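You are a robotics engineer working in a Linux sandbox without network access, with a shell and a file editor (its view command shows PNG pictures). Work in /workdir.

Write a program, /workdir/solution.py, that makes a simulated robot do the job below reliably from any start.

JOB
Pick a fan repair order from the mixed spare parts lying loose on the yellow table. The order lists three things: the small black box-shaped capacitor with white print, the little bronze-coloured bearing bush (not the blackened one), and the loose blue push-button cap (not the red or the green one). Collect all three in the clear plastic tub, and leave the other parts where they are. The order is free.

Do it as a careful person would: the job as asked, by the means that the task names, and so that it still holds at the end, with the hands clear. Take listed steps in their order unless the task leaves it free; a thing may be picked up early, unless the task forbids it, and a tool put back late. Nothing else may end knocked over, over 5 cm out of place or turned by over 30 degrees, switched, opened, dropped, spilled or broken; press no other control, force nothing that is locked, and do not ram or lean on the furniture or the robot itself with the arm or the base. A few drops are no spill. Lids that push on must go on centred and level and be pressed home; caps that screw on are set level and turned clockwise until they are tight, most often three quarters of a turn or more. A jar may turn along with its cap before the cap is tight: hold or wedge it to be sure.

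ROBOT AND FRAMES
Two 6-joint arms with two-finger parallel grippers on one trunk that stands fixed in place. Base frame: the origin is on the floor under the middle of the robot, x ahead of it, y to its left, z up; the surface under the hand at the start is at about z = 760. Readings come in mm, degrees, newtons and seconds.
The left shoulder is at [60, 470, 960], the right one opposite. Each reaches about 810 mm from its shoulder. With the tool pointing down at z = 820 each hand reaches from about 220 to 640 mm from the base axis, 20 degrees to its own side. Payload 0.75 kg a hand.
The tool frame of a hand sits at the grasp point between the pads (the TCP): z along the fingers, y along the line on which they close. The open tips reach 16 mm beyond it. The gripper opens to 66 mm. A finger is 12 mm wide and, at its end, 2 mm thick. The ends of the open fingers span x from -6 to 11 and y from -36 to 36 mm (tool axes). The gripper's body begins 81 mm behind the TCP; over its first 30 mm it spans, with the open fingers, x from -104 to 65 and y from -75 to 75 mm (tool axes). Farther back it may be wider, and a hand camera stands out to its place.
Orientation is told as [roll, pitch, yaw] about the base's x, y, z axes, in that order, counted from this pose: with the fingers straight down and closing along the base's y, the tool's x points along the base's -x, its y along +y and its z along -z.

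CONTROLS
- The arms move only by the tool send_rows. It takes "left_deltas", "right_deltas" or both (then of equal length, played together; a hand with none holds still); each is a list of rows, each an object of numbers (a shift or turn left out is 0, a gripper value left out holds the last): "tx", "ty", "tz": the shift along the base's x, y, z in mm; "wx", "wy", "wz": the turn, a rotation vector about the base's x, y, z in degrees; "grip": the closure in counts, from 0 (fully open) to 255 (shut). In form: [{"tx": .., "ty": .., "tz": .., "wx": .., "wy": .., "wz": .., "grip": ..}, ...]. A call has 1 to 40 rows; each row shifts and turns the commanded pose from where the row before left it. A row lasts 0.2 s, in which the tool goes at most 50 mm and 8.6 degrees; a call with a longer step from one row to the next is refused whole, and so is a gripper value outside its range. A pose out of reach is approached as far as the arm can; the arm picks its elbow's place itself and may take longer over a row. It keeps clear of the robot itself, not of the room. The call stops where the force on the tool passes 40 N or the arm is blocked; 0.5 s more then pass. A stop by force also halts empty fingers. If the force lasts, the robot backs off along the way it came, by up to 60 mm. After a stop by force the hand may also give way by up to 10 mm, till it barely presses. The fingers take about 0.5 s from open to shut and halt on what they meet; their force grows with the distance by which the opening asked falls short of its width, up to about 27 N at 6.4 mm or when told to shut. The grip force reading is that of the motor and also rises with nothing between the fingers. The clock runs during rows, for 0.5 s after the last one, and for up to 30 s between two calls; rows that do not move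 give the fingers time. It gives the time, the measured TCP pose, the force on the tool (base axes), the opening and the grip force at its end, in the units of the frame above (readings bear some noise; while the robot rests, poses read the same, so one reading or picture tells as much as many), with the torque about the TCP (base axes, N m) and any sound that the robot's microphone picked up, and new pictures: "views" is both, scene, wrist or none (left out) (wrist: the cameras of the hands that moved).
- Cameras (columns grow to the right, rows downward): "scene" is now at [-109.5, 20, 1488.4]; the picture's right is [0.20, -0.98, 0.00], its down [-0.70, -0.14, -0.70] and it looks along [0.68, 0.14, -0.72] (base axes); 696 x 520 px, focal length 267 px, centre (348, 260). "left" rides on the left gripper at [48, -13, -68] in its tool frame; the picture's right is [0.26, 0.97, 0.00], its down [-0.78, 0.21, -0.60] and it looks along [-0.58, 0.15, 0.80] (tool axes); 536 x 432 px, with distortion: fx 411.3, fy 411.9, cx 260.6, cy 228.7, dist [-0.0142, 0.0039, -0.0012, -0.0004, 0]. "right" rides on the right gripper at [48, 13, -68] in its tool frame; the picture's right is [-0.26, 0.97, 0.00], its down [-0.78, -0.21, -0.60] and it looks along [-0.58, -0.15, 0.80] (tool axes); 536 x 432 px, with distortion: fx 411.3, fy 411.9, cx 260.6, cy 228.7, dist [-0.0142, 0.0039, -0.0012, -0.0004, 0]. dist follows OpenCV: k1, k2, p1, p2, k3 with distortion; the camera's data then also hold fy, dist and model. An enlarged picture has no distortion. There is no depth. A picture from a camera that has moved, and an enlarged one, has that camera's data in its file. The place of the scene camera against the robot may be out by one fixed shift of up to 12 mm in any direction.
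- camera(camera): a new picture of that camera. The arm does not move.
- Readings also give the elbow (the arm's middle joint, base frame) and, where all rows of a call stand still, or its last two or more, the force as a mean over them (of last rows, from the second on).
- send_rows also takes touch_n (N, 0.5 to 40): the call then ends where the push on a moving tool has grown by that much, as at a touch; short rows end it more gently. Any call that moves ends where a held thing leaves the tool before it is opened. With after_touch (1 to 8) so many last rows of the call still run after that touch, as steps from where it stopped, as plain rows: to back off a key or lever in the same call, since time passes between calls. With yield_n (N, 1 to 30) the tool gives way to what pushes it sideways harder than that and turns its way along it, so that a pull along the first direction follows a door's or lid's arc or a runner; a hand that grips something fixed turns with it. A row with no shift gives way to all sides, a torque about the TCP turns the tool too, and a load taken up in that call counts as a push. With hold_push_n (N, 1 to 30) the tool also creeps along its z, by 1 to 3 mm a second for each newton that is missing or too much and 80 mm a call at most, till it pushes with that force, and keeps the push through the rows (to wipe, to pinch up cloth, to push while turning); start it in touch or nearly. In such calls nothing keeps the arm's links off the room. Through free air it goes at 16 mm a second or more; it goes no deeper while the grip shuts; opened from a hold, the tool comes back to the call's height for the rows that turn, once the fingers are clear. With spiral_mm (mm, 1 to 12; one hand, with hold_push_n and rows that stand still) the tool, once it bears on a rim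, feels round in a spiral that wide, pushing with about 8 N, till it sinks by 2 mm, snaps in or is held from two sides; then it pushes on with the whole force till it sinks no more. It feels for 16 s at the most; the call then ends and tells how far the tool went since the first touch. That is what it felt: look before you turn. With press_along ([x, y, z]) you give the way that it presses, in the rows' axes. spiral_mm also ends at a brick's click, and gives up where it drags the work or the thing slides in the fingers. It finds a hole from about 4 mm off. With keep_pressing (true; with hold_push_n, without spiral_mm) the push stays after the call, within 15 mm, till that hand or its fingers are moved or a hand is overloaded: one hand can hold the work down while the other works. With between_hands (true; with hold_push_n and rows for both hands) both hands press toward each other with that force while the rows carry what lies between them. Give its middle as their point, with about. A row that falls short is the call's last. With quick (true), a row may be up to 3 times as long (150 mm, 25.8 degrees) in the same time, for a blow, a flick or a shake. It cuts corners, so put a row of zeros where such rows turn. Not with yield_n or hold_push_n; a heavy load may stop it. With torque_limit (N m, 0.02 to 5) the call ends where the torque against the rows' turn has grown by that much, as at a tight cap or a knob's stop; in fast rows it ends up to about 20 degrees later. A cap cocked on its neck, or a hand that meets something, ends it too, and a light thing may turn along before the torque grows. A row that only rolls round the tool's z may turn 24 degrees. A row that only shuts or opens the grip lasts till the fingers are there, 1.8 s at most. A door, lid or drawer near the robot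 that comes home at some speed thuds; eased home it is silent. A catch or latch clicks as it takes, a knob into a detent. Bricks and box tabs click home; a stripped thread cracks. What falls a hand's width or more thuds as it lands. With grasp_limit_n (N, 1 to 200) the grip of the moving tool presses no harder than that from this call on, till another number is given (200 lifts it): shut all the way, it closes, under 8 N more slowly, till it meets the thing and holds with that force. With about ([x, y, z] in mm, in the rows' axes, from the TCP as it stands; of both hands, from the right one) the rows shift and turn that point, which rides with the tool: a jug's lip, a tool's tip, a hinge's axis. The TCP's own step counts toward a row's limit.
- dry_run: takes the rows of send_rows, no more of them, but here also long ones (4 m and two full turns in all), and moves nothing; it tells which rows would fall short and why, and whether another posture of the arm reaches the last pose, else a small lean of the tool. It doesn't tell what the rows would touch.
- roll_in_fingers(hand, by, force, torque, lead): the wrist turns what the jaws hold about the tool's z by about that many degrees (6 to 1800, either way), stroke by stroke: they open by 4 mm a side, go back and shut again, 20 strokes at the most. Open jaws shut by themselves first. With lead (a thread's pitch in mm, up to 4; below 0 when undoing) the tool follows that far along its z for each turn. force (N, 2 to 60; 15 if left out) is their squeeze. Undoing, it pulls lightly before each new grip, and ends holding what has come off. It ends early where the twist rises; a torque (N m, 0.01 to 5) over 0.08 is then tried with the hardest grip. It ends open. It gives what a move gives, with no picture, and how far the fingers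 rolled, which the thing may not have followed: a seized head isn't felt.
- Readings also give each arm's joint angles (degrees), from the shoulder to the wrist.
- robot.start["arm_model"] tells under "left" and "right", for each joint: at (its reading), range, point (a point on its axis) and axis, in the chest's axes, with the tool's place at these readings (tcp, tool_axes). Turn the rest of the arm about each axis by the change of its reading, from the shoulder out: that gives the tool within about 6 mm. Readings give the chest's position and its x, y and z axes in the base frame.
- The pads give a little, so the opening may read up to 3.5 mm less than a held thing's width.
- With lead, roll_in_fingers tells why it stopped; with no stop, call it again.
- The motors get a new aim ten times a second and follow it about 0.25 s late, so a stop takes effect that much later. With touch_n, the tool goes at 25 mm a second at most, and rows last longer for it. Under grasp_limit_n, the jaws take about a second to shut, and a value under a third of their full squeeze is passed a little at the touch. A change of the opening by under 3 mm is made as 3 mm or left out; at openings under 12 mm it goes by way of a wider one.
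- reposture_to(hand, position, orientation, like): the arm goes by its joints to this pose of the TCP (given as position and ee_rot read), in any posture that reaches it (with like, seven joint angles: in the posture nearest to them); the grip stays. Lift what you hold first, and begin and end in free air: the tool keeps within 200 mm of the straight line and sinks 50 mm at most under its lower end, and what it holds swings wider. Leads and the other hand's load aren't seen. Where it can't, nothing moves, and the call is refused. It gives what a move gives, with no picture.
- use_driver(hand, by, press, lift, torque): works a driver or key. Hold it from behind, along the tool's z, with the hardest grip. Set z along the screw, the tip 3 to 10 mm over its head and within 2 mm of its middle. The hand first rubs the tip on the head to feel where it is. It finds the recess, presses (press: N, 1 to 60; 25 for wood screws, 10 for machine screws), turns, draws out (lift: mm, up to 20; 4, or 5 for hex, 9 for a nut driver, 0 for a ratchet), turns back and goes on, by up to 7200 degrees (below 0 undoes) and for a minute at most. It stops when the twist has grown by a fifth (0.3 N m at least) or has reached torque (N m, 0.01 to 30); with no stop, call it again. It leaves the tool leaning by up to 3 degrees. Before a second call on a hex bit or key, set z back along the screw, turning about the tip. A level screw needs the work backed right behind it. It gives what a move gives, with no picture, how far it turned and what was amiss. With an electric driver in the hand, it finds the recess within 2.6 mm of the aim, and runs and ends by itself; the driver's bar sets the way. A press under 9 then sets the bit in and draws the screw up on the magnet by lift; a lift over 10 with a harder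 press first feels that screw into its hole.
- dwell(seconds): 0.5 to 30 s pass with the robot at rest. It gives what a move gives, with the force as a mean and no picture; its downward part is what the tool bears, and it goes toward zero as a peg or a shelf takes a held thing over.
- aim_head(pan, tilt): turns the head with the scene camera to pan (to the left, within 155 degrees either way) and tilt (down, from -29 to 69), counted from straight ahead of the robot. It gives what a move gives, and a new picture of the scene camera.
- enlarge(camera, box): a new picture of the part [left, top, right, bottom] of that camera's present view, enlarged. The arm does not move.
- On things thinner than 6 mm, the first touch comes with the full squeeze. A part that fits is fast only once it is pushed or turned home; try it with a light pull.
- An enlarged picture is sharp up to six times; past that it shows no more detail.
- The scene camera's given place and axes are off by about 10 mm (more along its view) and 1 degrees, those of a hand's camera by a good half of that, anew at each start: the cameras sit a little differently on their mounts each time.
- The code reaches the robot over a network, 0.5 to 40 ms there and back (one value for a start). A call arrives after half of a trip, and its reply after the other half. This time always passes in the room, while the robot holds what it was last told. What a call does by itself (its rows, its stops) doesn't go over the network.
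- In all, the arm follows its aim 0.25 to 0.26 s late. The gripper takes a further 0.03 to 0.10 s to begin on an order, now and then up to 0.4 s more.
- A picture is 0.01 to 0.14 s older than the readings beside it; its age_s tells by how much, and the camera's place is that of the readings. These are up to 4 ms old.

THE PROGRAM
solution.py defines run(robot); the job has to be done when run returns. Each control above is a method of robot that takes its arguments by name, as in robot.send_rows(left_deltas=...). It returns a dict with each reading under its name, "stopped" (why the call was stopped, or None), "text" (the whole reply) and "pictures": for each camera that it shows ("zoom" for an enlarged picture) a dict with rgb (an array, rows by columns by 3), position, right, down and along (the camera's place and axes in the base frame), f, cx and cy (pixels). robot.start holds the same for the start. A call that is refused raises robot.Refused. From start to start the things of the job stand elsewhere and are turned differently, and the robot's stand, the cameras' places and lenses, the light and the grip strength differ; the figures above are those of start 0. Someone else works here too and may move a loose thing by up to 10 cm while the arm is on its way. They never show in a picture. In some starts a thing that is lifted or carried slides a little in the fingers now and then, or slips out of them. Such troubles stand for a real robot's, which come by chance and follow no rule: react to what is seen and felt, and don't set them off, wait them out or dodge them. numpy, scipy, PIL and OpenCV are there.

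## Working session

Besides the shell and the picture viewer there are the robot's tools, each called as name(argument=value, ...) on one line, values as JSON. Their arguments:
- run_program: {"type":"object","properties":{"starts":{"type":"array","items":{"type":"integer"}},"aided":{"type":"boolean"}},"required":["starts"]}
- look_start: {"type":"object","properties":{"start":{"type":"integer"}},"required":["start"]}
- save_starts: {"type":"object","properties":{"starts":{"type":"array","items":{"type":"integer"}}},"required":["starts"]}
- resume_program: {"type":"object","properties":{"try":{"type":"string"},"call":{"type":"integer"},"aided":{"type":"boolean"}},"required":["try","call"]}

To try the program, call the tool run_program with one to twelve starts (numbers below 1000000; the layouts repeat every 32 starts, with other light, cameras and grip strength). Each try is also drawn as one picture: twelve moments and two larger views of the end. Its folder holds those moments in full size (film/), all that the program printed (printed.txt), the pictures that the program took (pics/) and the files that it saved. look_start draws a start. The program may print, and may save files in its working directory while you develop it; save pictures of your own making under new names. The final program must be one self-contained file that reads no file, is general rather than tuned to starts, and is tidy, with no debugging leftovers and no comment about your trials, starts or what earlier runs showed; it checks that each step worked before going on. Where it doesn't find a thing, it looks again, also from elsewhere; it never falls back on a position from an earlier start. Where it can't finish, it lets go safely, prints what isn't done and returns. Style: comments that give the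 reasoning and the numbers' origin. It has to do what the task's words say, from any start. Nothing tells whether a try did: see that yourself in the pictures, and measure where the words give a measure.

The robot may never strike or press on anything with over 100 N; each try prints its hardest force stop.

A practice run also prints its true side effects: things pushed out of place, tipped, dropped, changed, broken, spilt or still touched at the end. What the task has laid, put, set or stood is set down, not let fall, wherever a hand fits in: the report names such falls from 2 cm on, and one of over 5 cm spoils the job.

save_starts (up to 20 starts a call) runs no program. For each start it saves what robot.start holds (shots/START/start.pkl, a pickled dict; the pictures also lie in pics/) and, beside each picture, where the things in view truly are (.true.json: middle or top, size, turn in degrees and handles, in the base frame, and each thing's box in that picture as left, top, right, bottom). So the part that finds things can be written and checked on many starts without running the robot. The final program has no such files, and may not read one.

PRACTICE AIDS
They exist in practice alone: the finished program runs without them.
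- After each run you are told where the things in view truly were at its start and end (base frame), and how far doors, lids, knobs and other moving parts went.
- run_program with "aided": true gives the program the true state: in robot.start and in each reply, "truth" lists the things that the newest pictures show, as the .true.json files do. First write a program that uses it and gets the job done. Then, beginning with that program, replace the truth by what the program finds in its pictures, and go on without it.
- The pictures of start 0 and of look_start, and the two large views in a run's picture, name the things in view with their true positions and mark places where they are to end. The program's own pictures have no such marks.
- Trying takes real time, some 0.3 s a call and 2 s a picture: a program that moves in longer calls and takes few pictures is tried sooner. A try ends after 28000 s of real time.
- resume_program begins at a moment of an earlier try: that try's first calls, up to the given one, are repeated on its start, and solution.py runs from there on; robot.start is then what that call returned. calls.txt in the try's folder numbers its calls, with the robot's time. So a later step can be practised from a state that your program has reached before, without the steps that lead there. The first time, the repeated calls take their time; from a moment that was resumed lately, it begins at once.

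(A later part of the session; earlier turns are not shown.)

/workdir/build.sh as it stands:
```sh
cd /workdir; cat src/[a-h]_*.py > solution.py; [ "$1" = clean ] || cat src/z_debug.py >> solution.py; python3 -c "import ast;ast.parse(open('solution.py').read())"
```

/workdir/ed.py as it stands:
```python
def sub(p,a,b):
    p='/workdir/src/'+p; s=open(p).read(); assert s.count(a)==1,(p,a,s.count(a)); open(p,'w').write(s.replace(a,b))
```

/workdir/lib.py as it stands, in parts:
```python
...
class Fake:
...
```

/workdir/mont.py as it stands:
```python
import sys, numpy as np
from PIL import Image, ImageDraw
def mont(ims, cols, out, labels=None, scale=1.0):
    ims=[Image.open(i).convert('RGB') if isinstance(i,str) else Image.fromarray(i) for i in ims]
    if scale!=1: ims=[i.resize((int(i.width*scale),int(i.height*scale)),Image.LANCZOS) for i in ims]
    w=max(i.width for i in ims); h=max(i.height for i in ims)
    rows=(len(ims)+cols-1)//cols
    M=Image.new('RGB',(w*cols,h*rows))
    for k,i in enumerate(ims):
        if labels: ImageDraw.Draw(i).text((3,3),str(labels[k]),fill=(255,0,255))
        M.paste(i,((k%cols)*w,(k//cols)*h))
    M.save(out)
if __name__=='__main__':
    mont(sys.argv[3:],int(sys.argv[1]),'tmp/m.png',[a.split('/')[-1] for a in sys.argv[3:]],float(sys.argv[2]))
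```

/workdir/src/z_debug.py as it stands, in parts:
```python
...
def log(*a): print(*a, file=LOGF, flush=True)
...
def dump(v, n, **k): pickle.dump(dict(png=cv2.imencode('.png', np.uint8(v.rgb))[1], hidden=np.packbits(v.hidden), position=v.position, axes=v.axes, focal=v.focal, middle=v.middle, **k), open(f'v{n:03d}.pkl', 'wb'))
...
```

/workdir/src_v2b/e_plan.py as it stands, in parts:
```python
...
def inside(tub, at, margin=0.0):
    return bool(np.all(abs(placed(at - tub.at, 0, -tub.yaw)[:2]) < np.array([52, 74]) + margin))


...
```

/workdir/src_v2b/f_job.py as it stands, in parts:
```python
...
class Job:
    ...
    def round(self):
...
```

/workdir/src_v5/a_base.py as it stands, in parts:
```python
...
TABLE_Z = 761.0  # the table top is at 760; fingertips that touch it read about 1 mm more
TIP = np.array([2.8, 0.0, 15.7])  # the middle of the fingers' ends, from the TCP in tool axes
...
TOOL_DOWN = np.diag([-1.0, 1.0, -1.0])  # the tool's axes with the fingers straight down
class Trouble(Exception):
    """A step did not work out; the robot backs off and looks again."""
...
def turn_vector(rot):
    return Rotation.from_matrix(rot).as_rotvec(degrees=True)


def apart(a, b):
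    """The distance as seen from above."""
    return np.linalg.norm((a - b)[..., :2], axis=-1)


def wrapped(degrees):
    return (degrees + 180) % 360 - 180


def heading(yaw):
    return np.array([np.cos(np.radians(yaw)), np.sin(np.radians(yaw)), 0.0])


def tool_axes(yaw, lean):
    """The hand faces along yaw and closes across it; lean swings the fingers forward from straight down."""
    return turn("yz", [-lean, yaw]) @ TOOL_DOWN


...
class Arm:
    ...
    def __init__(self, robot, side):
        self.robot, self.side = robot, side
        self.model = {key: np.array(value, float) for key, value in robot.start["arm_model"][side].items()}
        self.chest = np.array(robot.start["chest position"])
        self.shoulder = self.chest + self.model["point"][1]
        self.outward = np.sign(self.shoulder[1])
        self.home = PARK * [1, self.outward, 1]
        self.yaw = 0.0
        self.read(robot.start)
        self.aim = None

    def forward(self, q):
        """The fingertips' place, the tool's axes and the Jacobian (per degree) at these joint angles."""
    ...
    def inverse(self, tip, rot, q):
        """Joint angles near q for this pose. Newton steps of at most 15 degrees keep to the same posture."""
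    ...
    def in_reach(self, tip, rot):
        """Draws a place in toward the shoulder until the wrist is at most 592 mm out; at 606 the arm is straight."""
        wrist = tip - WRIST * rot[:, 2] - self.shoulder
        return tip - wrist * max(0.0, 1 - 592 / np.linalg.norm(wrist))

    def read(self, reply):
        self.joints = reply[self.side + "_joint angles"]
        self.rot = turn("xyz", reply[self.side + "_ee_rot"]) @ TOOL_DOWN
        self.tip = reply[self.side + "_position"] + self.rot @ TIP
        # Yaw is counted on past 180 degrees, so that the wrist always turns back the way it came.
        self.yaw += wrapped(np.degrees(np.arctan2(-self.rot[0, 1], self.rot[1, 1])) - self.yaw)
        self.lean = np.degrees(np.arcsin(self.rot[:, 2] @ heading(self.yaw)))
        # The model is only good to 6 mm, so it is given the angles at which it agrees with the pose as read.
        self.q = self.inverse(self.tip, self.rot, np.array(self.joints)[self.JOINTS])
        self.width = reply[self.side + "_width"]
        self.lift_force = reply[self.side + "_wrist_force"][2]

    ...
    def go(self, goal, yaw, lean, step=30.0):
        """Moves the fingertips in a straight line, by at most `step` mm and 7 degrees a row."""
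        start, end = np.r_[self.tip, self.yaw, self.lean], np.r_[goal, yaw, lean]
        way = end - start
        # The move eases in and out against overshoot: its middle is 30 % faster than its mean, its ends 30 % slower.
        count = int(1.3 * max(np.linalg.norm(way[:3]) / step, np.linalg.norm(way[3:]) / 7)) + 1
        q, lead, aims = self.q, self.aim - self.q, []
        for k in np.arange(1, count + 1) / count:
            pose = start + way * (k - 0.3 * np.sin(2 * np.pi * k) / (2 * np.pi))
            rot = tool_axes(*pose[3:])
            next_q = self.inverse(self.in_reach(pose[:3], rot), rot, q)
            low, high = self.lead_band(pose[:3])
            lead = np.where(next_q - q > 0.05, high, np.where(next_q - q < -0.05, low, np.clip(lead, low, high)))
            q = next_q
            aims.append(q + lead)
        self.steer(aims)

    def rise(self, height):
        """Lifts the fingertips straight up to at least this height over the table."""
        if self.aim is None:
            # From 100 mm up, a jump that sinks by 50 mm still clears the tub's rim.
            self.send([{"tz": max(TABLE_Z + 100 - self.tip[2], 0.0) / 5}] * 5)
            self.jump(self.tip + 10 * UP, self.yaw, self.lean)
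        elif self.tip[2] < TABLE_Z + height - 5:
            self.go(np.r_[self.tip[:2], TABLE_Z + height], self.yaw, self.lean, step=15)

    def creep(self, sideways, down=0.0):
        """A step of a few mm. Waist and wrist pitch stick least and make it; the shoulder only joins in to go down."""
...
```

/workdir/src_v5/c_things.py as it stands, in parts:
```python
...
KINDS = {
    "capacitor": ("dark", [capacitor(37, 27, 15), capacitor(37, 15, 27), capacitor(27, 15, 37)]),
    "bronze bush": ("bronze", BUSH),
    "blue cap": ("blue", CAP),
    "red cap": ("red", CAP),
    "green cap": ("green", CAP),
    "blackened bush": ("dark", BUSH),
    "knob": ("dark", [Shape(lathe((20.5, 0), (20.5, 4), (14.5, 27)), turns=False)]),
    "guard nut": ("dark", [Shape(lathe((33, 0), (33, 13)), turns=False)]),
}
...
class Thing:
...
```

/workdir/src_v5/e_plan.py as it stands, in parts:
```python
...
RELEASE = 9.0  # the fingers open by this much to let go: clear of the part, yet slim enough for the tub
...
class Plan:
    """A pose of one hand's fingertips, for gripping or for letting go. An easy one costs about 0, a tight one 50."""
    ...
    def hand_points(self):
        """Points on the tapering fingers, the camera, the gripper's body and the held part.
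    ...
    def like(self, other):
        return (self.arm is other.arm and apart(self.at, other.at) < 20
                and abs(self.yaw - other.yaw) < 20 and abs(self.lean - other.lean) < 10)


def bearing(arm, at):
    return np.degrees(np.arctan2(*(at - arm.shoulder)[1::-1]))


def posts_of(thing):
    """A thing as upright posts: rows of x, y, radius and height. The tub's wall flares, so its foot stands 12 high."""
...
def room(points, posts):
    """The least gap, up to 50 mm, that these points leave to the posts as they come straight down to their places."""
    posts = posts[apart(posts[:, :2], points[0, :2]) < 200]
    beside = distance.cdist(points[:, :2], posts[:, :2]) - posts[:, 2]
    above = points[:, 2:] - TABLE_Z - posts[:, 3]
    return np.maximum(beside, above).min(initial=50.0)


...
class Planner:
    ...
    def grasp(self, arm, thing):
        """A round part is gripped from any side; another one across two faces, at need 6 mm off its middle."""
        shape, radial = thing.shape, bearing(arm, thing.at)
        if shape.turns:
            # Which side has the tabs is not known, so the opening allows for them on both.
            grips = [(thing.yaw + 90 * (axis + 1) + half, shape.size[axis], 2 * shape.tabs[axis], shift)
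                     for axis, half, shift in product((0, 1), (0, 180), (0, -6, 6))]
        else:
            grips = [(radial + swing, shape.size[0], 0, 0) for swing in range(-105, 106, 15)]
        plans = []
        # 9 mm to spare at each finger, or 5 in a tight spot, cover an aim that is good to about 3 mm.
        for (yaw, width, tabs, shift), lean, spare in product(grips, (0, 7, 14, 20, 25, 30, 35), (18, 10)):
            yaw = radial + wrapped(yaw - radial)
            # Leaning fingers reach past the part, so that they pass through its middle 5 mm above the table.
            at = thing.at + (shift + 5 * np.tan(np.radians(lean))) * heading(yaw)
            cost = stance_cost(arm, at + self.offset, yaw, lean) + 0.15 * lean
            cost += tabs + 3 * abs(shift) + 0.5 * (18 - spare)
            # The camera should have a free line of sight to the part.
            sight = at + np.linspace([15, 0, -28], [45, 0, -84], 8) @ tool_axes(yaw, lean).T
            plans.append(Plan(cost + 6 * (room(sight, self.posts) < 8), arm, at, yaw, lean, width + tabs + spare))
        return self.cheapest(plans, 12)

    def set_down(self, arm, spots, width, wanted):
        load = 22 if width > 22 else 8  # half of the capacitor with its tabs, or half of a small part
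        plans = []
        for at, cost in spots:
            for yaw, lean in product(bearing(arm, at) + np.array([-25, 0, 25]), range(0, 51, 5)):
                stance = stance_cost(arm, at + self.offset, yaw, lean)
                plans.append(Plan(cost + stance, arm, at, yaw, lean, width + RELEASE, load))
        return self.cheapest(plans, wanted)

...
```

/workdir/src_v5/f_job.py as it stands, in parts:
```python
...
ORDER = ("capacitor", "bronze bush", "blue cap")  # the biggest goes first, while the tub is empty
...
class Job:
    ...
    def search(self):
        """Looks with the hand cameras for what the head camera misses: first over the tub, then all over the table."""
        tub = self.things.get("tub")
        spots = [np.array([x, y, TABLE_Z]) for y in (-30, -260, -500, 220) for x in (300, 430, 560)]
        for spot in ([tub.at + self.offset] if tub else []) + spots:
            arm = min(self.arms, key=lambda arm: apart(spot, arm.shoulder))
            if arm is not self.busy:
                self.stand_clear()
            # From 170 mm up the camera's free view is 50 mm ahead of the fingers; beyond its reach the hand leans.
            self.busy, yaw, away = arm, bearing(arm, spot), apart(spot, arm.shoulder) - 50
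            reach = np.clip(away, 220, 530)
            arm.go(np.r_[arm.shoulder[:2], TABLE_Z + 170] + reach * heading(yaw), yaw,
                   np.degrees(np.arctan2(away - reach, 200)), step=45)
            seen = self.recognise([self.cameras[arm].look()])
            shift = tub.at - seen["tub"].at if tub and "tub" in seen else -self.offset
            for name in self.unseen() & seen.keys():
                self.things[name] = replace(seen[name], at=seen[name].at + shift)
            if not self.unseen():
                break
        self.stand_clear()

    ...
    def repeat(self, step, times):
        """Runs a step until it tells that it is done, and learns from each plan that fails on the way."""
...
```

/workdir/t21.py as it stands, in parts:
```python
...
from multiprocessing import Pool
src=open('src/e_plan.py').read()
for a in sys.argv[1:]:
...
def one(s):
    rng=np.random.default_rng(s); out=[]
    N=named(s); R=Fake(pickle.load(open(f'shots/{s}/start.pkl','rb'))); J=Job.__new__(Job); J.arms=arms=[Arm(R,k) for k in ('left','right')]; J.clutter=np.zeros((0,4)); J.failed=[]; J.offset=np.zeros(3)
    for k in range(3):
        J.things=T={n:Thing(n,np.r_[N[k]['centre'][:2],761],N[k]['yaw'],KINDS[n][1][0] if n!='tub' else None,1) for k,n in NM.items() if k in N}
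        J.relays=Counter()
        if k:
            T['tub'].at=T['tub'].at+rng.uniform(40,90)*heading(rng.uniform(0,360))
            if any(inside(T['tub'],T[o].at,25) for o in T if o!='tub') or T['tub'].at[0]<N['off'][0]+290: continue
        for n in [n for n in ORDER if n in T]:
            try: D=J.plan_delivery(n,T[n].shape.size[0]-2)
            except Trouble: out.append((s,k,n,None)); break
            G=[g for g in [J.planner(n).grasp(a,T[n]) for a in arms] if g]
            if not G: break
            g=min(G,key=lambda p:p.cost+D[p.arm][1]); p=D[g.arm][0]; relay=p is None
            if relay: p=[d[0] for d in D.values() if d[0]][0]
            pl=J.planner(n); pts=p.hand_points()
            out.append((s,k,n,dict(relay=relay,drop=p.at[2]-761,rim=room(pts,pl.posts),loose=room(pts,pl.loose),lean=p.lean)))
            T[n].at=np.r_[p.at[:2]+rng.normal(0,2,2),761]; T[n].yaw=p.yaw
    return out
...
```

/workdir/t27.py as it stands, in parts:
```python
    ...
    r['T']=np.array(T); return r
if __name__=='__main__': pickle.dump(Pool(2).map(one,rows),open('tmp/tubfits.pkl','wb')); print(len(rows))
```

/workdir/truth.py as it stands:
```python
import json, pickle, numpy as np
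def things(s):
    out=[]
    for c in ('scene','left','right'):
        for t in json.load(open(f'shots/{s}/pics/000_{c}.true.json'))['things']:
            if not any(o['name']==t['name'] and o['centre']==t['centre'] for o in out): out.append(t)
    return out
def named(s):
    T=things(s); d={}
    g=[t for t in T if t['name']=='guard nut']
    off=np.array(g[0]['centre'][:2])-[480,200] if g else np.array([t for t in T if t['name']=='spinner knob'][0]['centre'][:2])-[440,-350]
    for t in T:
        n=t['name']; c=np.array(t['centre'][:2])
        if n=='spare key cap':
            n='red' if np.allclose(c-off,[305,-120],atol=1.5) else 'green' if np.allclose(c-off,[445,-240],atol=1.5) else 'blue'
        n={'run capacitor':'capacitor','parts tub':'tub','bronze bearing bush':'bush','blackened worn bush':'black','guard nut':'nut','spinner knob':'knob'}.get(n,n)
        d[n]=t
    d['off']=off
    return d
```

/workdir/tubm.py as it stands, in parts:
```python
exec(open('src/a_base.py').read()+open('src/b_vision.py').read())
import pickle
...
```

```bash
cd /workdir && L=runs/023_start324/log.txt; grep -vE '^      \. |calib' $L | sed -E 's/ -> None//; s/ w[0-9.]+ sq[-0-9.]+//' | cut -c1-215 | sed -n 1,62p
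```

```text
== make_way
 l jump [330. 400. 990.] [330.1 398.2 982.9] err [ 0.1 -1.8 -7.1] F [12.1 -5.2  2.3] yaw -0 lean -2 q [ 15. -12. 115.  -0.  79.  15.]
 l open_to 66 [329.7 398.6 982.6] err  F [12.7 -4.8  2.2] yaw -0 lean -2 q [ 15. -12. 115.  -0.  79.  15.]
 r jump [ 330. -400.  990.] [ 329.9 -398.5  982.9] err [-0.1  1.5 -7.1] F [12.8  4.8  3. ] yaw 0 lean -2 q [ 15. -12. 115.  -0.  79.  14.]
 r open_to 66 [ 329.4 -399.   982.5] err  F [11.9  3.9  3.1] yaw 0 lean -2 q [ 15. -12. 115.  -0.  79.  14.]
== survey
   rec #3 ['capacit [ 248.7 -428. ] y27 m1.08', 'guard n [476.   82.8] y0 m0.96', 'green c [ 438.2 -367.8] y0 m0.95', 'bronze  [279.1  66.3] y0 m0.94', 'knob [ 430.4 -481.1] y0 m0.94', 'red cap [ 296.1 -242.6] y0 m0
== pick capacitor
  plan left c59 at [477.3 -38.3 774. ] yaw -26 lean 35 open 44 room 7.8 loose 50.0
  plan right c16 at [478.5 -71.3 761. ] yaw 19 lean 10 open 44 room 10.6 loose 50.0
  plan None
  plan right c9 at [ 248.1 -426.9  761. ] yaw 117 lean 14 open 55 room 13.3 loose 50.0
 r go [ 272.9 -475.9  886. ] 116.8 14 [ 275.6 -476.1  887.1] err [ 2.7 -0.3  1.1] F [-10.2   3.8  -1.2] yaw 117 lean 14 q [ -12.  -12.  137.   12.   65. -135.]
 r go [ 264.2 -458.7  851. ] 116.8 14 [ 264.2 -460.2  851.6] err [ 0.  -1.4  0.6] F [ 1.1 -1.8  7.5] yaw 117 lean 14 q [  -8.  -10.  143.   14.   56. -134.]
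   #4 ['capacit [ 263.4 -399.4] y25 m1.05', 'red cap [ 317.1 -216.5] y0 m0.78', 'blacken [354.2  92.6] y0 m0.65', 'bronze  [315.3  94.5] y0 m0.64']
  plan right c3 at [ 248.7 -428.   761. ] yaw -65 lean 0 open 55 room 12.5 loose 50.0
 r open_to 55.0 [ 263.6 -460.   850.4] err  F [ 0.8 -1.9  6.4] yaw 117 lean 14 q [  -8.  -10.  143.   14.   55. -134.]
 r go [ 259.5 -391.3  816. ] -64.6 0 [ 262.7 -391.   817.4] err [3.2 0.3 1.4] F [-8.9 -4.9  3.7] yaw 296 lean 0 q [ 21.  -6. 147.  -0.  39.  85.]
   rec #5 ['capacit [ 248.6 -428.3] y28 m1.07', 'green c [ 438.1 -367.8] y0 m0.96', 'red cap [ 296.2 -242.6] y0 m0.93']
   #6 ['capacit [ 259.6 -401.1] y24 m0.86']
   TEXT 
   TEXT 
 r go [ 259.6 -401.1  786. ] -64.6 0 [ 263.4 -395.   809.5] err [ 3.9  6.1 23.5] F [-1.4  1.3  7.1] yaw 203 lean -0 q [ 19.  -5. 148.   1.  37. 175.]
   #7 ['capacit [ 261.  -401.6] y25 m1.01']
 r align [ 261.  -401.6  761. ] [ 264.2 -401.2  865.7] err [  3.3   0.4 104.7] F [ 0.6  1.7 -6.9] yaw 202 lean -5 q [ 18. -20. 147.   1.  47. 175.]
   #8 ['capacit [ 261.6 -403.9] y24 m0.93']
 r align [ 261.6 -403.9  761. ] [ 261.6 -404.   884.7] err [  0.1  -0.1 123.7] F [ 2.1  2.8 -6.5] yaw 201 lean -7 q [ 17. -25. 147.   1.  51. 175.]
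 r lower [ 261.6 -403.9  747. ] -> True [ 283.6 -397.8  799.4] err [22.   6.1 52.4] F [ -1.1  -1.4 -10.8] yaw 201 lean -5 q [ 17.  -3. 148.   1.  29. 176.]
!! TROUBLE pick the fingers did not come down on the table beside the capacitor
== make_way
   TEXT 
 r go [ 283.6 -397.8  819. ] 200.8 -4.8 [ 285.6 -398.   800.9] err [  2.   -0.2 -18.1] F [  1.    2.5 -11.2] yaw 199 lean -5 q [ 17.  -3. 148.   2.  29. 175.]
   TEXT 
 r go [ 298.9 -398.6  931. ] 199.0 -5.2 [ 295.3 -400.8  857.3] err [ -3.6  -2.2 -73.7] F [  0.4   2.  -11. ] yaw 197 lean -6 q [ 15. -13. 143.   3.  44. 175.]
   TEXT 
 r go [ 330. -400.  990.] 0 0 [ 300.8 -401.7  819.2] err [ -29.2   -1.7 -170.8] F [1.9 1.6 7.5] yaw 194 lean -8 q [ 13.  -6. 147.   5.  31. 175.]
 r jump [ 330. -400.  990.] [ 328.  -400.9  978.6] err [ -2.   -0.9 -11.4] F [ 2.6 -0.9 -8.6] yaw 360 lean -2 q [ 14. -12. 116.   0.  78.  15.]
 r open_to 66 [ 328.  -400.9  979.5] err  F [ 3.8  0.3 -6.3] yaw 360 lean -2 q [ 14. -12. 116.  -0.  78.  14.]
== survey
   rec #11 ['capacit [ 248.8 -428.1] y27 m1.02', 'guard n [476.   82.9] y0 m0.96', 'green c [ 438.3 -367.9] y0 m0.96', 'blue ca [352.1  14.5] y0 m0.95', 'knob [ 430.4 -481.2] y0 m0.94', 'red cap [ 296.1 -242.6] y0 m
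== pick capacitor
  plan left c46 at [469.5 -36.7 761. ] yaw -26 lean 20 open 44 room 6.7 loose 50.0
  plan right c20 at [478.5 -71.3 761. ] yaw 44 lean 15 open 44 room 9.0 loose 50.0
  plan None
  plan right c5 at [ 248.5 -427.6  761. ] yaw 117 lean 7 open 55 room 12.2 loose 50.0
   TEXT 
   TEXT 
 r go [ 280.8 -441.   886. ] 117.4 7 [ 296.2 -432.   915.4] err [15.4  9.  29.4] F [2.7 1.3 5.1] yaw 193 lean 4 q [  9. -14. 131.   1.  67. 175.]
 r go [ 274.  -427.8  851. ] 117.4 7 [ 288.8 -420.4  877.2] err [14.8  7.4 26.2] F [1.2 1.2 7.1] yaw 196 lean 5 q [ 11. -10. 136.   1.  60. 175.]
   #12 ['capacit [ 261.  -402.5] y37 m0.97']
  plan right c5 at [ 248.8 -428.2  761. ] yaw 127 lean 0 open 55 room 11.4 loose 50.0
 r open_to 55.0 [ 288.6 -420.4  876.8] err  F [ 0.9 -0.3  8.3] yaw 195 lean 5 q [ 11. -10. 136.   1.  60. 175.]
   TEXT 
 r go [ 266.4 -409.7  816. ] 126.8 0 [ 283.1 -404.6  846.9] err [16.7  5.1 30.9] F [1.3 2.  7.2] yaw 210 lean 4 q [ 21.  -8. 140.  -7.  50. 175.]
   rec #13 ['capacit [ 248.7 -428.1] y28 m1.02', 'green c [ 438.1 -367.8] y0 m0.97', 'knob [ 430.9 -479.5] y0 m0.94', 'red cap [ 296.3 -242.6] y0 m0.92']
   #14 ['capacit [ 262.6 -402.7] y26 m0.96']
 r go [ 262.6 -402.7  786. ] 126.8 0 [ 280.8 -398.   818.5] err [18.2  4.8 32.5] F [1.3 1.4 7.4] yaw 213 lean 4 q [ 23.  -3. 142.  -7.  43. 175.]
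   #15 ['capacit [ 261.8 -400.7] y24 m1.02']
 r align [ 261.8 -400.7  761. ] [ 223.9 -412.1  844.2] err [-37.9 -11.5  83.2] F [ 4.2  3.4 -9.6] yaw 215 lean 17 q [ 24.  -7. 142.  -5.  61. 173.]
   #16 []
!! TROUBLE pick the capacitor is not where it was
== make_way
```

```bash
cd /workdir && L=runs/023_start324/log.txt; grep -vE '^      \. |calib' $L | sed -E 's/ -> None//; s/ w[0-9.]+ sq[-0-9.]+//' | grep -B3 -A1 "TEXT stopped" | grep -E " go | jump |TEXT stop|^==" | cut -c1-200 | head -24; cat > t29.py <<'EOF'
exec(open('lib.py').read())
import re
E=[]
for d in sorted(glob.glob('runs/01[2-8]_*')+glob.glob('runs/021_*')):
    try: L=open(d+'/log.txt').read()
    except: continue
    for m in re.finditer(r' ([lr]) go \[(.*?)\] (\S+) (\S+) -> None \[(.*?)\] err \[(.*?)\]',L):
        E.append((np.linalg.norm(np.array(m[6].split(),float)),d[5:],m[0]))
E.sort(reverse=True); print(len(E),np.percentile([e[0] for e in E],[50,90,99]))
seen=Counter()
for e in E[:60]:
    seen[e[1]]+=1
    if seen[e[1]]<=2 and e[0]>7: print('%.1f %s %s'%e)
EOF
python3 t29.py
```

```text
2187 [ 1.7  3.2 12.1]
229.0 015_start9  r go [415.1  96.5 829. ] 56.8 30 -> None [545.4 -91.6 822.5] err [ 130.3 -188.2   -6.5]
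210.1 016_start118  r go [ 428.7 -131.7  823.1] 15.9 0 -> None [ 381.9 -336.5  822.9] err [ -46.9 -204.8   -0.2]
190.1 015_start13  l go [572.4  33.6 827. ] -42.0 20 -> None [385.    5.1 812.7] err [-187.4  -28.5  -14.3]
42.1 015_start13  l go [555.1  37.1 819. ] -42.4 15.6 -> None [555.1  37.1 776.9] err [  0.    0.  -42.1]
29.5 015_start9  r go [570.3 -91.8 819. ] 86.9 34.5 -> None [571.5 -92.4 789.5] err [  1.2  -0.5 -29.5]
27.5 017_start3  r go [381.3 134.5 819. ] 48.8 35.2 -> None [380.6 133.6 791.5] err [ -0.7  -1.  -27.5]
19.7 017_start3  r go [ 331.9 -513.2  823. ] -34.5 0 -> None [ 349.7 -510.5  831.1] err [17.7  2.8  8.1]
10.9 012_start54  r go [ 235.7 -377.7  819. ] -11.2 0.3 -> None [ 238.3 -377.5  808.4] err [  2.5   0.2 -10.6]
9.7 017_start5  r go [327.8  16.7 851. ] -46.1 14 -> None [326.8  15.8 841.4] err [-1.  -0.9 -9.6]
7.3 016_start109  l go [387.7 -12.7 786. ] -128.5 20 -> None [385.7  -9.3 779.8] err [-2.   3.4 -6.2]
7.0 017_start13  r go [ 357.1 -130.   819. ] 76.2 -0.2 -> None [ 357.2 -129.9  812. ] err [ 0.1  0.1 -7. ]
```

```bash
cd /workdir && L=runs/023_start324/log.txt; grep -vE '^      \. |calib|^   TEXT $' $L | sed -E 's/ -> None//; s/ w[0-9.]+ sq[-0-9.]+//' | grep -E " go | jump |TROUBLE|^==|TEXT" | cut -c1-175 | sed -n 78,112p; grep -n "force on the tool" $L | cut -c1-120
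```

```text
!! TROUBLE make_way stopped in row 1 (right hand): the force on the tool passed its limit at 40 N (the readings are from after the stop); the commanded pose is now the measure
== make_way
 r jump [ 440.5 -781.1 1078.1] 600.6 18.8 [ 440.3 -778.8 1073.1] err [-0.2  2.3 -5. ] F [-21.8  16.3 -13.2] yaw 599 lean 19 q [-31.  29.  45. -19. 105.  84.]
 r go [ 407.2 -665.2  931. ] 599.4 18.5 [ 406.  -666.3  931.3] err [-1.2 -1.2  0.3] F [15.  -6.4  0.2] yaw 599 lean 18 q [-20.  13.  98. -19.  74. 106.]
 r go [ 330. -400.  990.] 0 0 [ 393.4 -634.   937.8] err [  63.4 -234.   -52.2] F [ 9.  -2.6 -3. ] yaw 519 lean 16 q [-26.  16.  90.  -1.  89. 175.]
 r jump [ 330. -400.  990.] [ 330.1 -401.1  982.9] err [ 0.1 -1.1 -7.1] F [12.9  1.9  2.8] yaw 360 lean -2 q [ 14. -12. 115.   0.  79.  14.]
== survey
== pick bronze bush
 r go [297.   28.7 886. ] 97.8 20 [ 315.4 -190.9  935.1] err [  18.4 -219.7   49.1] F [-10.3  -9.6  -3.2] yaw 232 lean 9 q [ 48.  12.  95.  -0.  81. 175.]
 r go [293.9  51.8 851. ] 97.8 20 [ 313.2 -172.1  901.3] err [  19.4 -223.9   50.3] F [ -9.5 -11.3  -0.7] yaw 235 lean 9 q [ 50.  17.  95.  -0.  76. 175.]
!! TROUBLE pick the bronze bush is not in view
== make_way
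 r go [ 318.3 -240.5  931. ] 234.7 9.0 [ 335.4 -462.   980.8] err [  17.2 -221.5   49.8] F [ 2.4  1.8 -8.1] yaw 372 lean 17 q [ -9. -24. 128.  15.  63. -24.]
 r go [ 330. -400.  990.] 0 0 [ 347.2 -632.1 1038.1] err [  17.2 -232.1   48.1] F [-11.7   5.8  -7.4] yaw 608 lean 15 q [-20.   0.  92. -15.  97.  90.]
 r jump [ 330. -400.  990.] [ 330.3 -401.2  983.1] err [ 0.3 -1.2 -6.9] F [12.9  2.   3.7] yaw 719 lean -2 q [ 14. -12. 115.   0.  79.  15.]
== survey
== pick blue cap
 r go [333.8  -4.8 886. ] 58.9 14 [ 335.2 -314.5  962.8] err [   1.4 -309.7   76.8] F [-0.7  0.6  2.1] yaw 573 lean 1 q [ 29.  -6. 112.   1.  74. 176.]
 r go [343.7  11.7 851. ] 58.9 14 [ 340.6 -506.9  997.4] err [  -3.1 -518.6  146.4] F [-8.4  2.7 -4.3] yaw 539 lean 9 q [ -6.  -8. 109.  -3.  88. 175.]
!! TROUBLE pick the blue cap is not in view
== make_way
 r go [ 337.4 -474.8  931. ] 539.5 8.5 [ 348.9 -757.4 1059.5] err [  11.4 -282.5  128.5] F [ 8.4 -3.4  9.9] yaw 597 lean 6 q [-43.   5.  82.  -4.  87.  80.]
!! TROUBLE make_way stopped in row 10 (right hand): the force on the tool passed its limit at 67 N (the readings are from after the stop); the commanded pose is now the measur
== make_way
 r jump [ 348.4 -757.5 1069. ] 597.7 5.7 [ 347.2 -750.2 1064.2] err [-1.2  7.3 -4.8] F [-21.3  26.2 -15.5] yaw 593 lean 5 q [-42.   8.  76.  -5.  96.  84.]
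 r go [ 342.  -645.2  931. ] 593.0 4.7 [ 342.3 -645.6  931.7] err [ 0.3 -0.4  0.7] F [12.8 -7.9 -0.1] yaw 593 lean 5 q [-29.  -1. 113.  -5.  68. 100.]
 r go [ 330. -400.  990.] 0 0 [ 338.2 -615.5  939. ] err [   8.2 -215.5  -51. ] F [11.6 -4.6 -1.2] yaw 516 lean 5 q [-28.  -2. 113.   1.  73. 175.]
 r jump [ 330. -400.  990.] [ 331.9 -400.7  982.2] err [ 1.9 -0.7 -7.8] F [13.   3.2  0.6] yaw 360 lean -1 q [ 14. -12. 115.   0.  78.  14.]
== survey
== pick blue cap
 r go [360.4 -12.5 886. ] 88.9 14 [ 346.1 -209.3  934.4] err [ -14.3 -196.8   48.4] F [-5.  -4.4  1.9] yaw 227 lean 6 q [ 42.  12.  95.  -0.  78. 175.]
 r go [360.8   6.7 851. ] 88.9 14 [ 347.2 -194.4  901.3] err [ -13.6 -201.1   50.3] F [-10.3 -10.1   0.1] yaw 229 lean 7 q [ 44.  17.  96.  -0.  74. 175.]
!! TROUBLE pick the blue cap is not in view
== make_way
 r go [ 342.  -256.1  931. ] 228.7 6.6 [ 325.5 -458.1  979.9] err [ -16.6 -202.    48.9] F [ 1.9  0.7 -9.5] yaw 369 lean 12 q [ -3. -24. 127.   8.  66. -14.]
271:!! TROUBLE make_way stopped in row 11 (right hand): the force on the tool passed its limit at 49 N (the readings are
276:!! TROUBLE make_way stopped in row 1 (right hand): the force on the tool passed its limit at 40 N (the readings are 
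328:!! TROUBLE make_way stopped in row 10 (right hand): the force on the tool passed its limit at 67 N (the readings are
425:!! TROUBLE make_way stopped in row 11 (right hand): the force on the tool passed its limit at 79 N (the readings are
429:!! TROUBLE make_way stopped (right hand): the force on the tool passed its limit at 40 N (the readings are from afte
520:!! TROUBLE search stopped in row 11 (right hand): the force on the tool passed its limit at 56 N (the readings are f
521:!! TROUBLE survey stopped in row 11 (right hand): the force on the tool passed its limit at 56 N (the readings are f
```

```bash
cd /workdir && python3 - <<'EOF'
from ed import sub
sub('a_base.py','''        self.yaw = 0.0
        self.read(robot.start)
''','''        self.read(robot.start)
''')
sub('a_base.py','''    def read(self, reply):
''','''    def bearing(self, at):
        return np.degrees(np.arctan2(*(at - self.shoulder)[1::-1]))

    def unwound(self, yaw, at):
        """The yaw as counted within half a turn of the arm's own direction, which is as far as the wrist can roll."""
        return self.bearing(at) + wrapped(yaw - self.bearing(at))

    def read(self, reply):
''')
sub('a_base.py','''        # Yaw is counted on past 180 degrees, so that the wrist always turns back the way it came.
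        self.yaw += wrapped(np.degrees(np.arctan2(-self.rot[0, 1], self.rot[1, 1])) - self.yaw)
''','''        self.yaw = self.unwound(np.degrees(np.arctan2(-self.rot[0, 1], self.rot[1, 1])), self.tip)
''')
sub('a_base.py','''        start, end = np.r_[self.tip, self.yaw, self.lean], np.r_[goal, yaw, lean]
''','''        start, end = np.r_[self.tip, self.yaw, self.lean], np.r_[goal, self.unwound(yaw, goal), lean]
''')
sub('a_base.py','''            next_q = self.inverse(self.in_reach(pose[:3], rot), rot, q)
            low, high = self.lead_band(pose[:3])
''','''            tip = self.in_reach(pose[:3], rot)
            next_q = self.inverse(tip, rot, q)
            low, high = self.lead_band(tip)
''')
sub('a_base.py','''            aims.append(q + lead)
        self.steer(aims)
''','''            aims.append(q + lead)
        if np.any(np.clip(aims, *self.model["range"][self.JOINTS].T) != aims):
            self.give_up("would pass a joint's limit")
        self.steer(aims)
        # The soft joints leave up to 10 mm and 5 degrees. Twice that means that the rows have fallen short.
        if np.linalg.norm(self.tip - tip) > 20 or np.linalg.norm(turn_vector(self.rot @ rot.T)) > 10:
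            self.give_up("has not arrived")

    def give_up(self, reason):
        """Forgets the command, so that the arm next rises and goes to an absolute pose."""
        self.aim = None
        raise Trouble(f"the {self.side} arm {reason}")
''')
sub('e_plan.py','''def bearing(arm, at):
    return np.degrees(np.arctan2(*(at - arm.shoulder)[1::-1]))


''','')
sub('e_plan.py','''        shape, radial = thing.shape, bearing(arm, thing.at)
''','''        shape = thing.shape
''')
sub('e_plan.py','''[(radial + swing, shape.size[0], 0, 0) for swing in range(-105, 106, 15)]''','''[(arm.bearing(thing.at) + swing, shape.size[0], 0, 0) for swing in range(-105, 106, 15)]''')
sub('e_plan.py','''            yaw = radial + wrapped(yaw - radial)
''','')
sub('e_plan.py','product(bearing(arm, at) + np.array','product(arm.bearing(at) + np.array')
sub('e_plan.py','and abs(self.yaw - other.yaw) < 20 and','and abs(wrapped(self.yaw - other.yaw)) < 20 and')
sub('f_job.py','arm, bearing(arm, spot), apart','arm, arm.bearing(spot), apart')
EOF
grep -n "bearing" src/*.py; awk 'length>120' src/[a-f]_*.py
cat > t30.py <<'EOF'
# kinematic rehearsal: the real Job logic on ideal arms with noisy true places; checks joint margins and clearances
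exec(open('lib.py').read())
from multiprocessing import Pool
import io,contextlib
NM={'capacitor':'capacitor','bush':'bronze bush','blue':'blue cap','red':'red cap','green':'green cap','black':'blackened bush','knob':'knob','nut':'guard nut','tub':'tub'}
def gap(a,b):
    A,B=posts_of(a),posts_of(b); return (distance.cdist(A[:,:2],B[:,:2])-A[:,2:3]-B[:,2]).min()
class KArm(Arm):
    def lead_band(s,tip): return np.zeros(6),np.zeros(6)
    def setq(s,q):
        tip,rot,_=s.forward(q); j=np.zeros(7); j[s.JOINTS]=q
        s.read({s.side+'_joint angles':j,s.side+'_ee_rot':Rotation.from_matrix(rot@TOOL_DOWN).as_euler('xyz',degrees=True),s.side+'_position':tip-rot@TIP,s.side+'_width':s.width,s.side+'_wrist_force':[0,0,0]}); s.aim=s.q
    def steer(s,aims):
        for a in aims:
            jump=abs(a-s.q).max(); s.setq(a); s.job.watch(s,jump)
    def send(s,rows,**k): pass
    def jump(s,tip,yaw=0.,lean=0.):
        rot=tool_axes(yaw,lean); s.setq(s.inverse(s.in_reach(tip,rot),rot,s.q))
    def lower(s,goal):
        s.job.quiet=True; s.go(np.r_[s.tip[:2],max(goal[2],TABLE_Z+1)],s.yaw,s.lean); s.job.quiet=False; return True
    def open_to(s,w):
        s.width=min(w,66); J=s.job
        if J.held: J.world[J.held].at=np.r_[s.tip[:2]+J.rng.normal(0,3,2),761]; J.world[J.held].yaw=s.yaw+J.rel
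class KJob(Job):
    def __init__(J,R,world,rng,edge):
        J.robot=R; J.arms=[KArm(R,k) for k in ('left','right')]
        for a in J.arms: a.job=J
        J.world,J.rng,J.edge=world,rng,edge; J.things={}; J.clutter=np.zeros((0,4)); J.offset=np.zeros(3); J.busy=J.held=J.plan=None; J.failed=[]; J.doubts=[]; J.picks,J.relays=Counter(),Counter()
        J.notes={}; J.quiet=False; J.bias=np.r_[rng.normal(0,14,2),0]; J.target=None
    def note(J,k,v,info):
        if v<J.notes.get(k,(1e9,))[0]: J.notes[k]=(round(float(v),1),info)
    def watch(J,a,jump):
        lo,hi=a.model['range'][a.JOINTS].T; m=np.minimum(a.q-lo,hi-a.q); info=(a.side,a.tip.round().tolist(),round(a.yaw),round(a.lean),sys._getframe(3).f_code.co_name)
        J.note('joint',m.min(),(int(m.argmin()),)+info); J.note('-step',-jump,info); J.note('y',a.tip[1],info); J.note('near',apart(a.tip,a.shoulder),info)
        if J.quiet or a.tip[2]<TABLE_Z+45: return
        P=Plan(0,a,a.tip,a.yaw,a.lean,a.width+RELEASE*bool(J.held),(22 if a.width>22 else 8)*bool(J.held)).hand_points()
        J.note('room',room(P,np.vstack([posts_of(t) for n,t in J.world.items() if n not in (J.held,J.target)])),info)
    def survey(J): J.things={n:replace(t,at=t.at-J.bias+np.r_[J.rng.normal(0,1,2),0],yaw=t.yaw+J.rng.normal(0,2)) for n,t in J.world.items() if n!=J.held}
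    def identify(J,n): J.target=n; J.things[n].yaw=J.world[n].yaw+J.rng.normal(0,4); J.sight(n)
    def sight(J,n): J.offset=J.world[n].at-J.things[n].at
    def sight_tub(J): J.sight('tub')
    def check_surroundings(J,n): pass
    def grip(J,n): J.held=n; J.rel=J.world[n].yaw-J.busy.yaw; J.busy.width=(36 if J.plan.opening>44 and abs(np.sin(np.radians(J.rel)))>.7 else 26) if n=='capacitor' else 13.5
def one(a):
    s,k=a; rng=np.random.default_rng(1000*k+s); N=named(s); R=Fake(pickle.load(open(f'shots/{s}/start.pkl','rb'))); R.Refused=KeyboardInterrupt
    while True:
        T={n:Thing(n,np.r_[N[k_]['centre'][:2],761],N[k_]['yaw'],KINDS[n][1][0] if n!='tub' else None,1) for k_,n in NM.items() if k_ in N}
        if not {*ORDER,'tub'}<=T.keys(): return s,k,'incomplete',{},''
        who=rng.choice([*ORDER,'capacitor','tub']); T[who].at=T[who].at+rng.uniform(40,100)*heading(rng.uniform(0,360))
        if not(min(gap(T[who],T[o]) for o in T if o!=who)<6 or any(inside(T['tub'],T[o].at,8) for o in T if o!='tub') or T[who].at[0]<N['off'][0]+230+50*(who=='tub')): break
    J=KJob(R,T,rng,N['off'][0]+200); out=io.StringIO()
    with contextlib.redirect_stdout(out): ok=J.repeat(J.advance,10)
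    return s,k,ok,J.notes,out.getvalue()+(f' moved {who} to {T[who].at[:2]}' if out.getvalue() else '')
if __name__=='__main__':
    R=Pool(2).map(one,[(s,k) for k in range(int(sys.argv[1]),int(sys.argv[2])) for s in range(32)],1); pickle.dump(R,open(f'tmp/kin{sys.argv[1]}.pkl','wb'))
    print(len(R),Counter(r[2] for r in R))
    for r in R:
        if r[4]: print(r[:3],Counter(r[4].split('\n')))
    for k in ('joint','-step','y','near','room'):
        for r in sorted([r for r in R if k in r[3]],key=lambda r:r[3][k][0])[:4]: print(k,r[:2],r[3][k])
EOF
time OMP_NUM_THREADS=1 python3 t30.py 0 2
```

```text
src/a_base.py:115:    def bearing(self, at):
src/a_base.py:120:        return self.bearing(at) + wrapped(yaw - self.bearing(at))
src/e_plan.py:114:            grips = [(arm.bearing(thing.at) + swing, shape.size[0], 0, 0) for swing in range(-105, 106, 15)]
src/e_plan.py:131:            for yaw, lean in product(arm.bearing(at) + np.array([-25, 0, 25]), range(0, 51, 5)):
src/f_job.py:84:            self.busy, yaw, away = arm, arm.bearing(spot), apart(spot, arm.shoulder) - 50
64 Counter({True: 54, 'incomplete': 10})
joint (17, 1) (5.2, (1, 'right', [614.0, -26.0, 762.0], 65, 52, 'lower'))
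joint (30, 1) (5.6, (1, 'right', [597.0, 11.0, 762.0], 39, 45, 'lower'))
joint (30, 0) (7.1, (1, 'right', [582.0, 31.0, 762.0], 44, 52, 'lower'))
joint (0, 0) (9.0, (1, 'left', [556.0, 19.0, 762.0], -17, 32, 'lower'))
-step (17, 1) (-12.6, ('right', [545.0, -68.0, 829.0], 52, 37, 'carry'))
-step (29, 1) (-12.3, ('right', [287.0, -290.0, 938.0], -16, 0, 'pick'))
-step (29, 0) (-12.1, ('right', [292.0, -291.0, 938.0], -16, 0, 'pick'))
-step (7, 1) (-11.9, ('right', [306.0, -320.0, 928.0], -22, 0, 'pick'))
y (20, 0) (-459.0, ('right', [310.0, -459.0, 819.0], -59, 0, 'rise'))
y (20, 1) (-459.0, ('right', [310.0, -459.0, 819.0], -63, 0, 'rise'))
y (4, 0) (-414.5, ('right', [333.0, -415.0, 819.0], -68, 0, 'rise'))
y (0, 0) (-400.0, ('right', [330.0, -400.0, 990.0], 0, 0, 'stand_clear'))
near (20, 0) (233.2, ('right', [291.0, -439.0, 886.0], -62, 0, 'pick'))
near (22, 1) (240.4, ('right', [260.0, -336.0, 886.0], -1, 0, 'pick'))
near (20, 1) (246.9, ('right', [306.0, -451.0, 816.0], -63, 0, 'pick'))
near (4, 1) (247.9, ('right', [281.0, -357.0, 886.0], -63, 0, 'pick'))
room (29, 0) (12.1, ('right', [315.0, -54.0, 810.0], -17, 20, 'rise'))
room (23, 0) (13.0, ('left', [502.0, 13.0, 810.0], -70, 22, 'rise'))
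room (17, 1) (13.8, ('right', [614.0, -26.0, 810.0], 65, 52, 'rise'))
room (30, 0) (14.5, ('right', [553.0, -8.0, 829.0], 40, 37, 'carry'))
real	3m53.443s
user	7m41.637s
sys	0m0.184s
```

```bash
cd /workdir && python3 - <<'EOF'
s=open('t30.py').read()
s=s.replace("""        if not {*ORDER,'tub'}<=T.keys(): return s,k,'incomplete',{},''
""","""        if 'tub' not in T: return s,k,'incomplete',{},''
        lack=[n for n in ORDER if n not in T]
        for n in lack: T[n]=Thing(n,np.array([N['off'][0]+rng.uniform(260,460),N['off'][1]+rng.uniform(-250,250),761]),rng.uniform(0,180),KINDS[n][1][0],1)
        if any(gap(T[n],T[o])<12 for n in lack for o in T if o!=n): continue
""")
open('t30.py','w').write(s)
exec(open('lib.py').read())
print([ (s,named(s)['off']) for s in (0,3,4,9,20)])
EOF
sh build.sh
```

```text
[(0, array([0., 0.])), (3, array([-50., -50.])), (4, array([   0., -100.])), (9, array([100.,   0.])), (20, array([   0., -100.]))]
```

run_program(starts=[324,340,356], aided=true)

```text
start 324: the program ran to its end; ended at 246 s after 234 calls; force stops 0; side effects: none; picture: runs/024_start324/film.png
truly, at the start (base frame, mm): run capacitor middle [263.0, -404.0, 767.0], turned -152.0 degrees; parts tub middle [482.0, -40.0, 780.0], turned -11.0 degrees; bronze bearing bush middle [287.0, 81.0, 765.0], turned 64.0 degrees; spare key cap middle [358.0, 31.0, 769.0], turned -53.0 degrees; guard nut middle [480.0, 100.0, 766.0], turned -90.0 degrees; spare key cap middle [305.0, -220.0, 769.0], turned -90.0 degrees; spare key cap middle [445.0, -340.0, 769.0], turned -90.0 degrees; spinner knob middle [440.0, -450.0, 773.0], turned -90.0 degrees; left table drawer middle [440.0, 65.0, 658.0], slid to 0.0 (shut 0.0, open 340.0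); socket switch middle [595.0, 272.0, 794.0], turned to -12.0 degrees (shut -12.0, open 12.0)
truly, at the end (base frame, mm): run capacitor middle [479.0, -63.0, 771.0], turned 138.0 degrees; parts tub middle [483.0, -40.0, 780.0], turned -11.0 degrees; bronze bearing bush middle [493.0, 7.0, 769.0], turned 93.0 degrees; spare key cap middle [470.0, -24.0, 773.0], turned -20.0 degrees; spinner knob middle [440.0, -450.0, 773.0], turned -90.0 degrees; spare key cap middle [445.0, -340.0, 769.0], turned -90.0 degrees; spare key cap middle [305.0, -220.0, 769.0], turned -90.0 degrees; socket switch middle [595.0, 272.0, 794.0], turned to -12.0 degrees (shut -12.0, open 12.0); right table drawer middle [440.0, -480.0, 658.0], slid to 0.0 (shut 0.0, open 340.0); blackened worn bush middle [325.0, 80.0, 765.0], turned -90.0 degrees; guard nut middle [480.0, 100.0, 766.0], turned -90.0 degrees
truly, parts that move: left table drawer slides from 0 (shut) to 340 (open) mm: 0 at the start, 0 to 0 on the way, 0 at the end; socket switch turns from -12 (shut) to 12 (open) degrees: -12 at the start, -12 to -12 on the way, -12 at the end; right table drawer slides from 0 (shut) to 340 (open) mm: 0 at the start, 0 to 0 on the way, 0 at the end; ring clasp turns from 0 (shut) to 70 (open) degrees: 50 at the start, 50 to 50 on the way, 50 at the end; high speed button slides from 0 (shut) to 7 (open) mm: -0 at the start, -0 to -0 on the way, -0 at the end; medium speed button slides from 0 (shut) to 7 (open) mm: -0 at the start, -0 to -0 on the way, -0 at the end; tilt knob turns from -180 (shut) to 90 (open) degrees: -0 at the start, -0 to -0 on the way, -0 at the end; low speed button slides from 0 (shut) to 7 (open) mm: -0 at the start, -0 to -0 on the way, -0 at the end
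Looking again: the fingers did not close on the capacitor
Looking again: the blue cap is not where it was
All three parts are in the tub.

start 340: the program ran to its end; ended at 204 s after 209 calls; force stops 0; side effects: none; picture: runs/024_start340/film.png
truly, at the start (base frame, mm): run capacitor middle [310.0, -459.0, 767.0], turned 30.0 degrees; parts tub middle [474.0, -173.0, 780.0], turned -117.0 degrees; bronze bearing bush middle [353.0, 121.0, 765.0], turned -65.0 degrees; spare key cap middle [329.0, 35.0, 769.0], turned 152.0 degrees; spare key cap middle [445.0, -340.0, 769.0], turned -90.0 degrees; spinner knob middle [440.0, -450.0, 773.0], turned -90.0 degrees; blackened worn bush middle [325.0, 80.0, 765.0], turned -90.0 degrees; spare key cap middle [305.0, -220.0, 769.0], turned -90.0 degrees; guard nut middle [480.0, 100.0, 766.0], turned -90.0 degrees; right table drawer middle [440.0, -480.0, 658.0], slid to 0.0 (shut 0.0, open 340.0); left table drawer middle [440.0, 65.0, 658.0], slid to 0.0 (shut 0.0, open 340.0)
truly, at the end (base frame, mm): run capacitor middle [454.0, -177.0, 771.0], turned 128.0 degrees; parts tub middle [476.0, -173.0, 780.0], turned -116.0 degrees; bronze bearing bush middle [515.0, -170.0, 769.0], turned -60.0 degrees; spare key cap middle [493.0, -215.0, 773.0], turned 146.0 degrees; spinner knob middle [440.0, -450.0, 773.0], turned -90.0 degrees; spare key cap middle [445.0, -340.0, 769.0], turned -90.0 degrees; spare key cap middle [305.0, -220.0, 769.0], turned -90.0 degrees; socket switch middle [594.0, 272.0, 794.0], turned to -12.0 degrees (shut -12.0, open 12.0); right table drawer middle [440.0, -480.0, 658.0], slid to 0.0 (shut 0.0, open 340.0); blackened worn bush middle [325.0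, 80.0, 765.0], turned -90.0 degrees; guard nut middle [480.0, 100.0, 766.0], turned -90.0 degrees
truly, parts that move: right table drawer slides from 0 (shut) to 340 (open) mm: 0 at the start, 0 to 0 on the way, 0 at the end; left table drawer slides from 0 (shut) to 340 (open) mm: 0 at the start, 0 to 0 on the way, 0 at the end; ring clasp turns from 0 (shut) to 70 (open) degrees: 50 at the start, 50 to 50 on the way, 50 at the end; socket switch turns from -12 (shut) to 12 (open) degrees: -12 at the start, -12 to -12 on the way, -12 at the end; tilt knob turns from -180 (shut) to 90 (open) degrees: -0 at the start, -0 to -0 on the way, -0 at the end; motor shaft turns from 0 (shut) to 360 (open) degrees: 0 at the start, 0 to 0 on the way, 0 at the end
Looking again: the capacitor is not where it was
All three parts are in the tub.

start 356: the program ran to its end; ended at 228 s after 233 calls; force stops 1, the hardest at 55 N; side effects: none; picture: runs/024_start356/film.png
truly, at the start (base frame, mm): run capacitor middle [263.0, -404.0, 767.0], turned -152.0 degrees; parts tub middle [482.0, -40.0, 780.0], turned -11.0 degrees; spare key cap middle [358.0, 31.0, 769.0], turned -53.0 degrees; guard nut middle [480.0, 100.0, 766.0], turned -90.0 degrees; spare key cap middle [305.0, -220.0, 769.0], turned -90.0 degrees; left table drawer middle [440.0, 65.0, 658.0], slid to 0.0 (shut 0.0, open 340.0); spare key cap middle [445.0, -340.0, 769.0], turned -90.0 degrees; socket switch middle [594.0, 272.0, 794.0], turned to -12.0 degrees (shut -12.0, open 12.0); spinner knob middle [440.0, -450.0, 773.0], turned -90.0 degrees
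truly, at the end (base frame, mm): run capacitor middle [487.0, -58.0, 771.0], turned 137.0 degrees; parts tub middle [482.0, -35.0, 780.0], turned -10.0 degrees; bronze bearing bush middle [501.0, 11.0, 769.0], turned 93.0 degrees; spare key cap middle [492.0, -16.0, 773.0], turned -65.0 degrees; spinner knob middle [440.0, -450.0, 773.0], turned -90.0 degrees; spare key cap middle [445.0, -340.0, 769.0], turned -90.0 degrees; spare key cap middle [305.0, -220.0, 769.0], turned -90.0 degrees; socket switch middle [594.0, 272.0, 794.0], turned to -12.0 degrees (shut -12.0, open 12.0); right table drawer middle [440.0, -480.0, 658.0], slid to 0.0 (shut 0.0, open 340.0); blackened worn bush middle [325.0, 80.0, 765.0], turned -90.0 degrees; guard nut middle [480.0, 100.0, 766.0], turned -90.0 degrees
truly, parts that move: left table drawer slides from 0 (shut) to 340 (open) mm: 0 at the start, 0 to 0 on the way, 0 at the end; socket switch turns from -12 (shut) to 12 (open) degrees: -12 at the start, -12 to -12 on the way, -12 at the end; right table drawer slides from 0 (shut) to 340 (open) mm: 0 at the start, 0 to 0 on the way, 0 at the end; ring clasp turns from 0 (shut) to 70 (open) degrees: 50 at the start, 50 to 50 on the way, 50 at the end; medium speed button slides from 0 (shut) to 7 (open) mm: -0 at the start, -0 to -0 on the way, -0 at the end; tilt knob turns from -180 (shut) to 90 (open) degrees: -0 at the start, -0 to -0 on the way, -0 at the end; low speed button slides from 0 (shut) to 7 (open) mm: -0 at the start, -0 to -0 on the way, -0 at the end; off button slides from 0 (shut) to 7 (open) mm: -0 at the start, -0 to -0 on the way, -0 at the end
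Looking again: stopped in row 1 (right hand): the force on the tool passed its limit at 55 N (the readings are from after the stop); the commanded pose is now the measured one
All three parts are in the tub.
```

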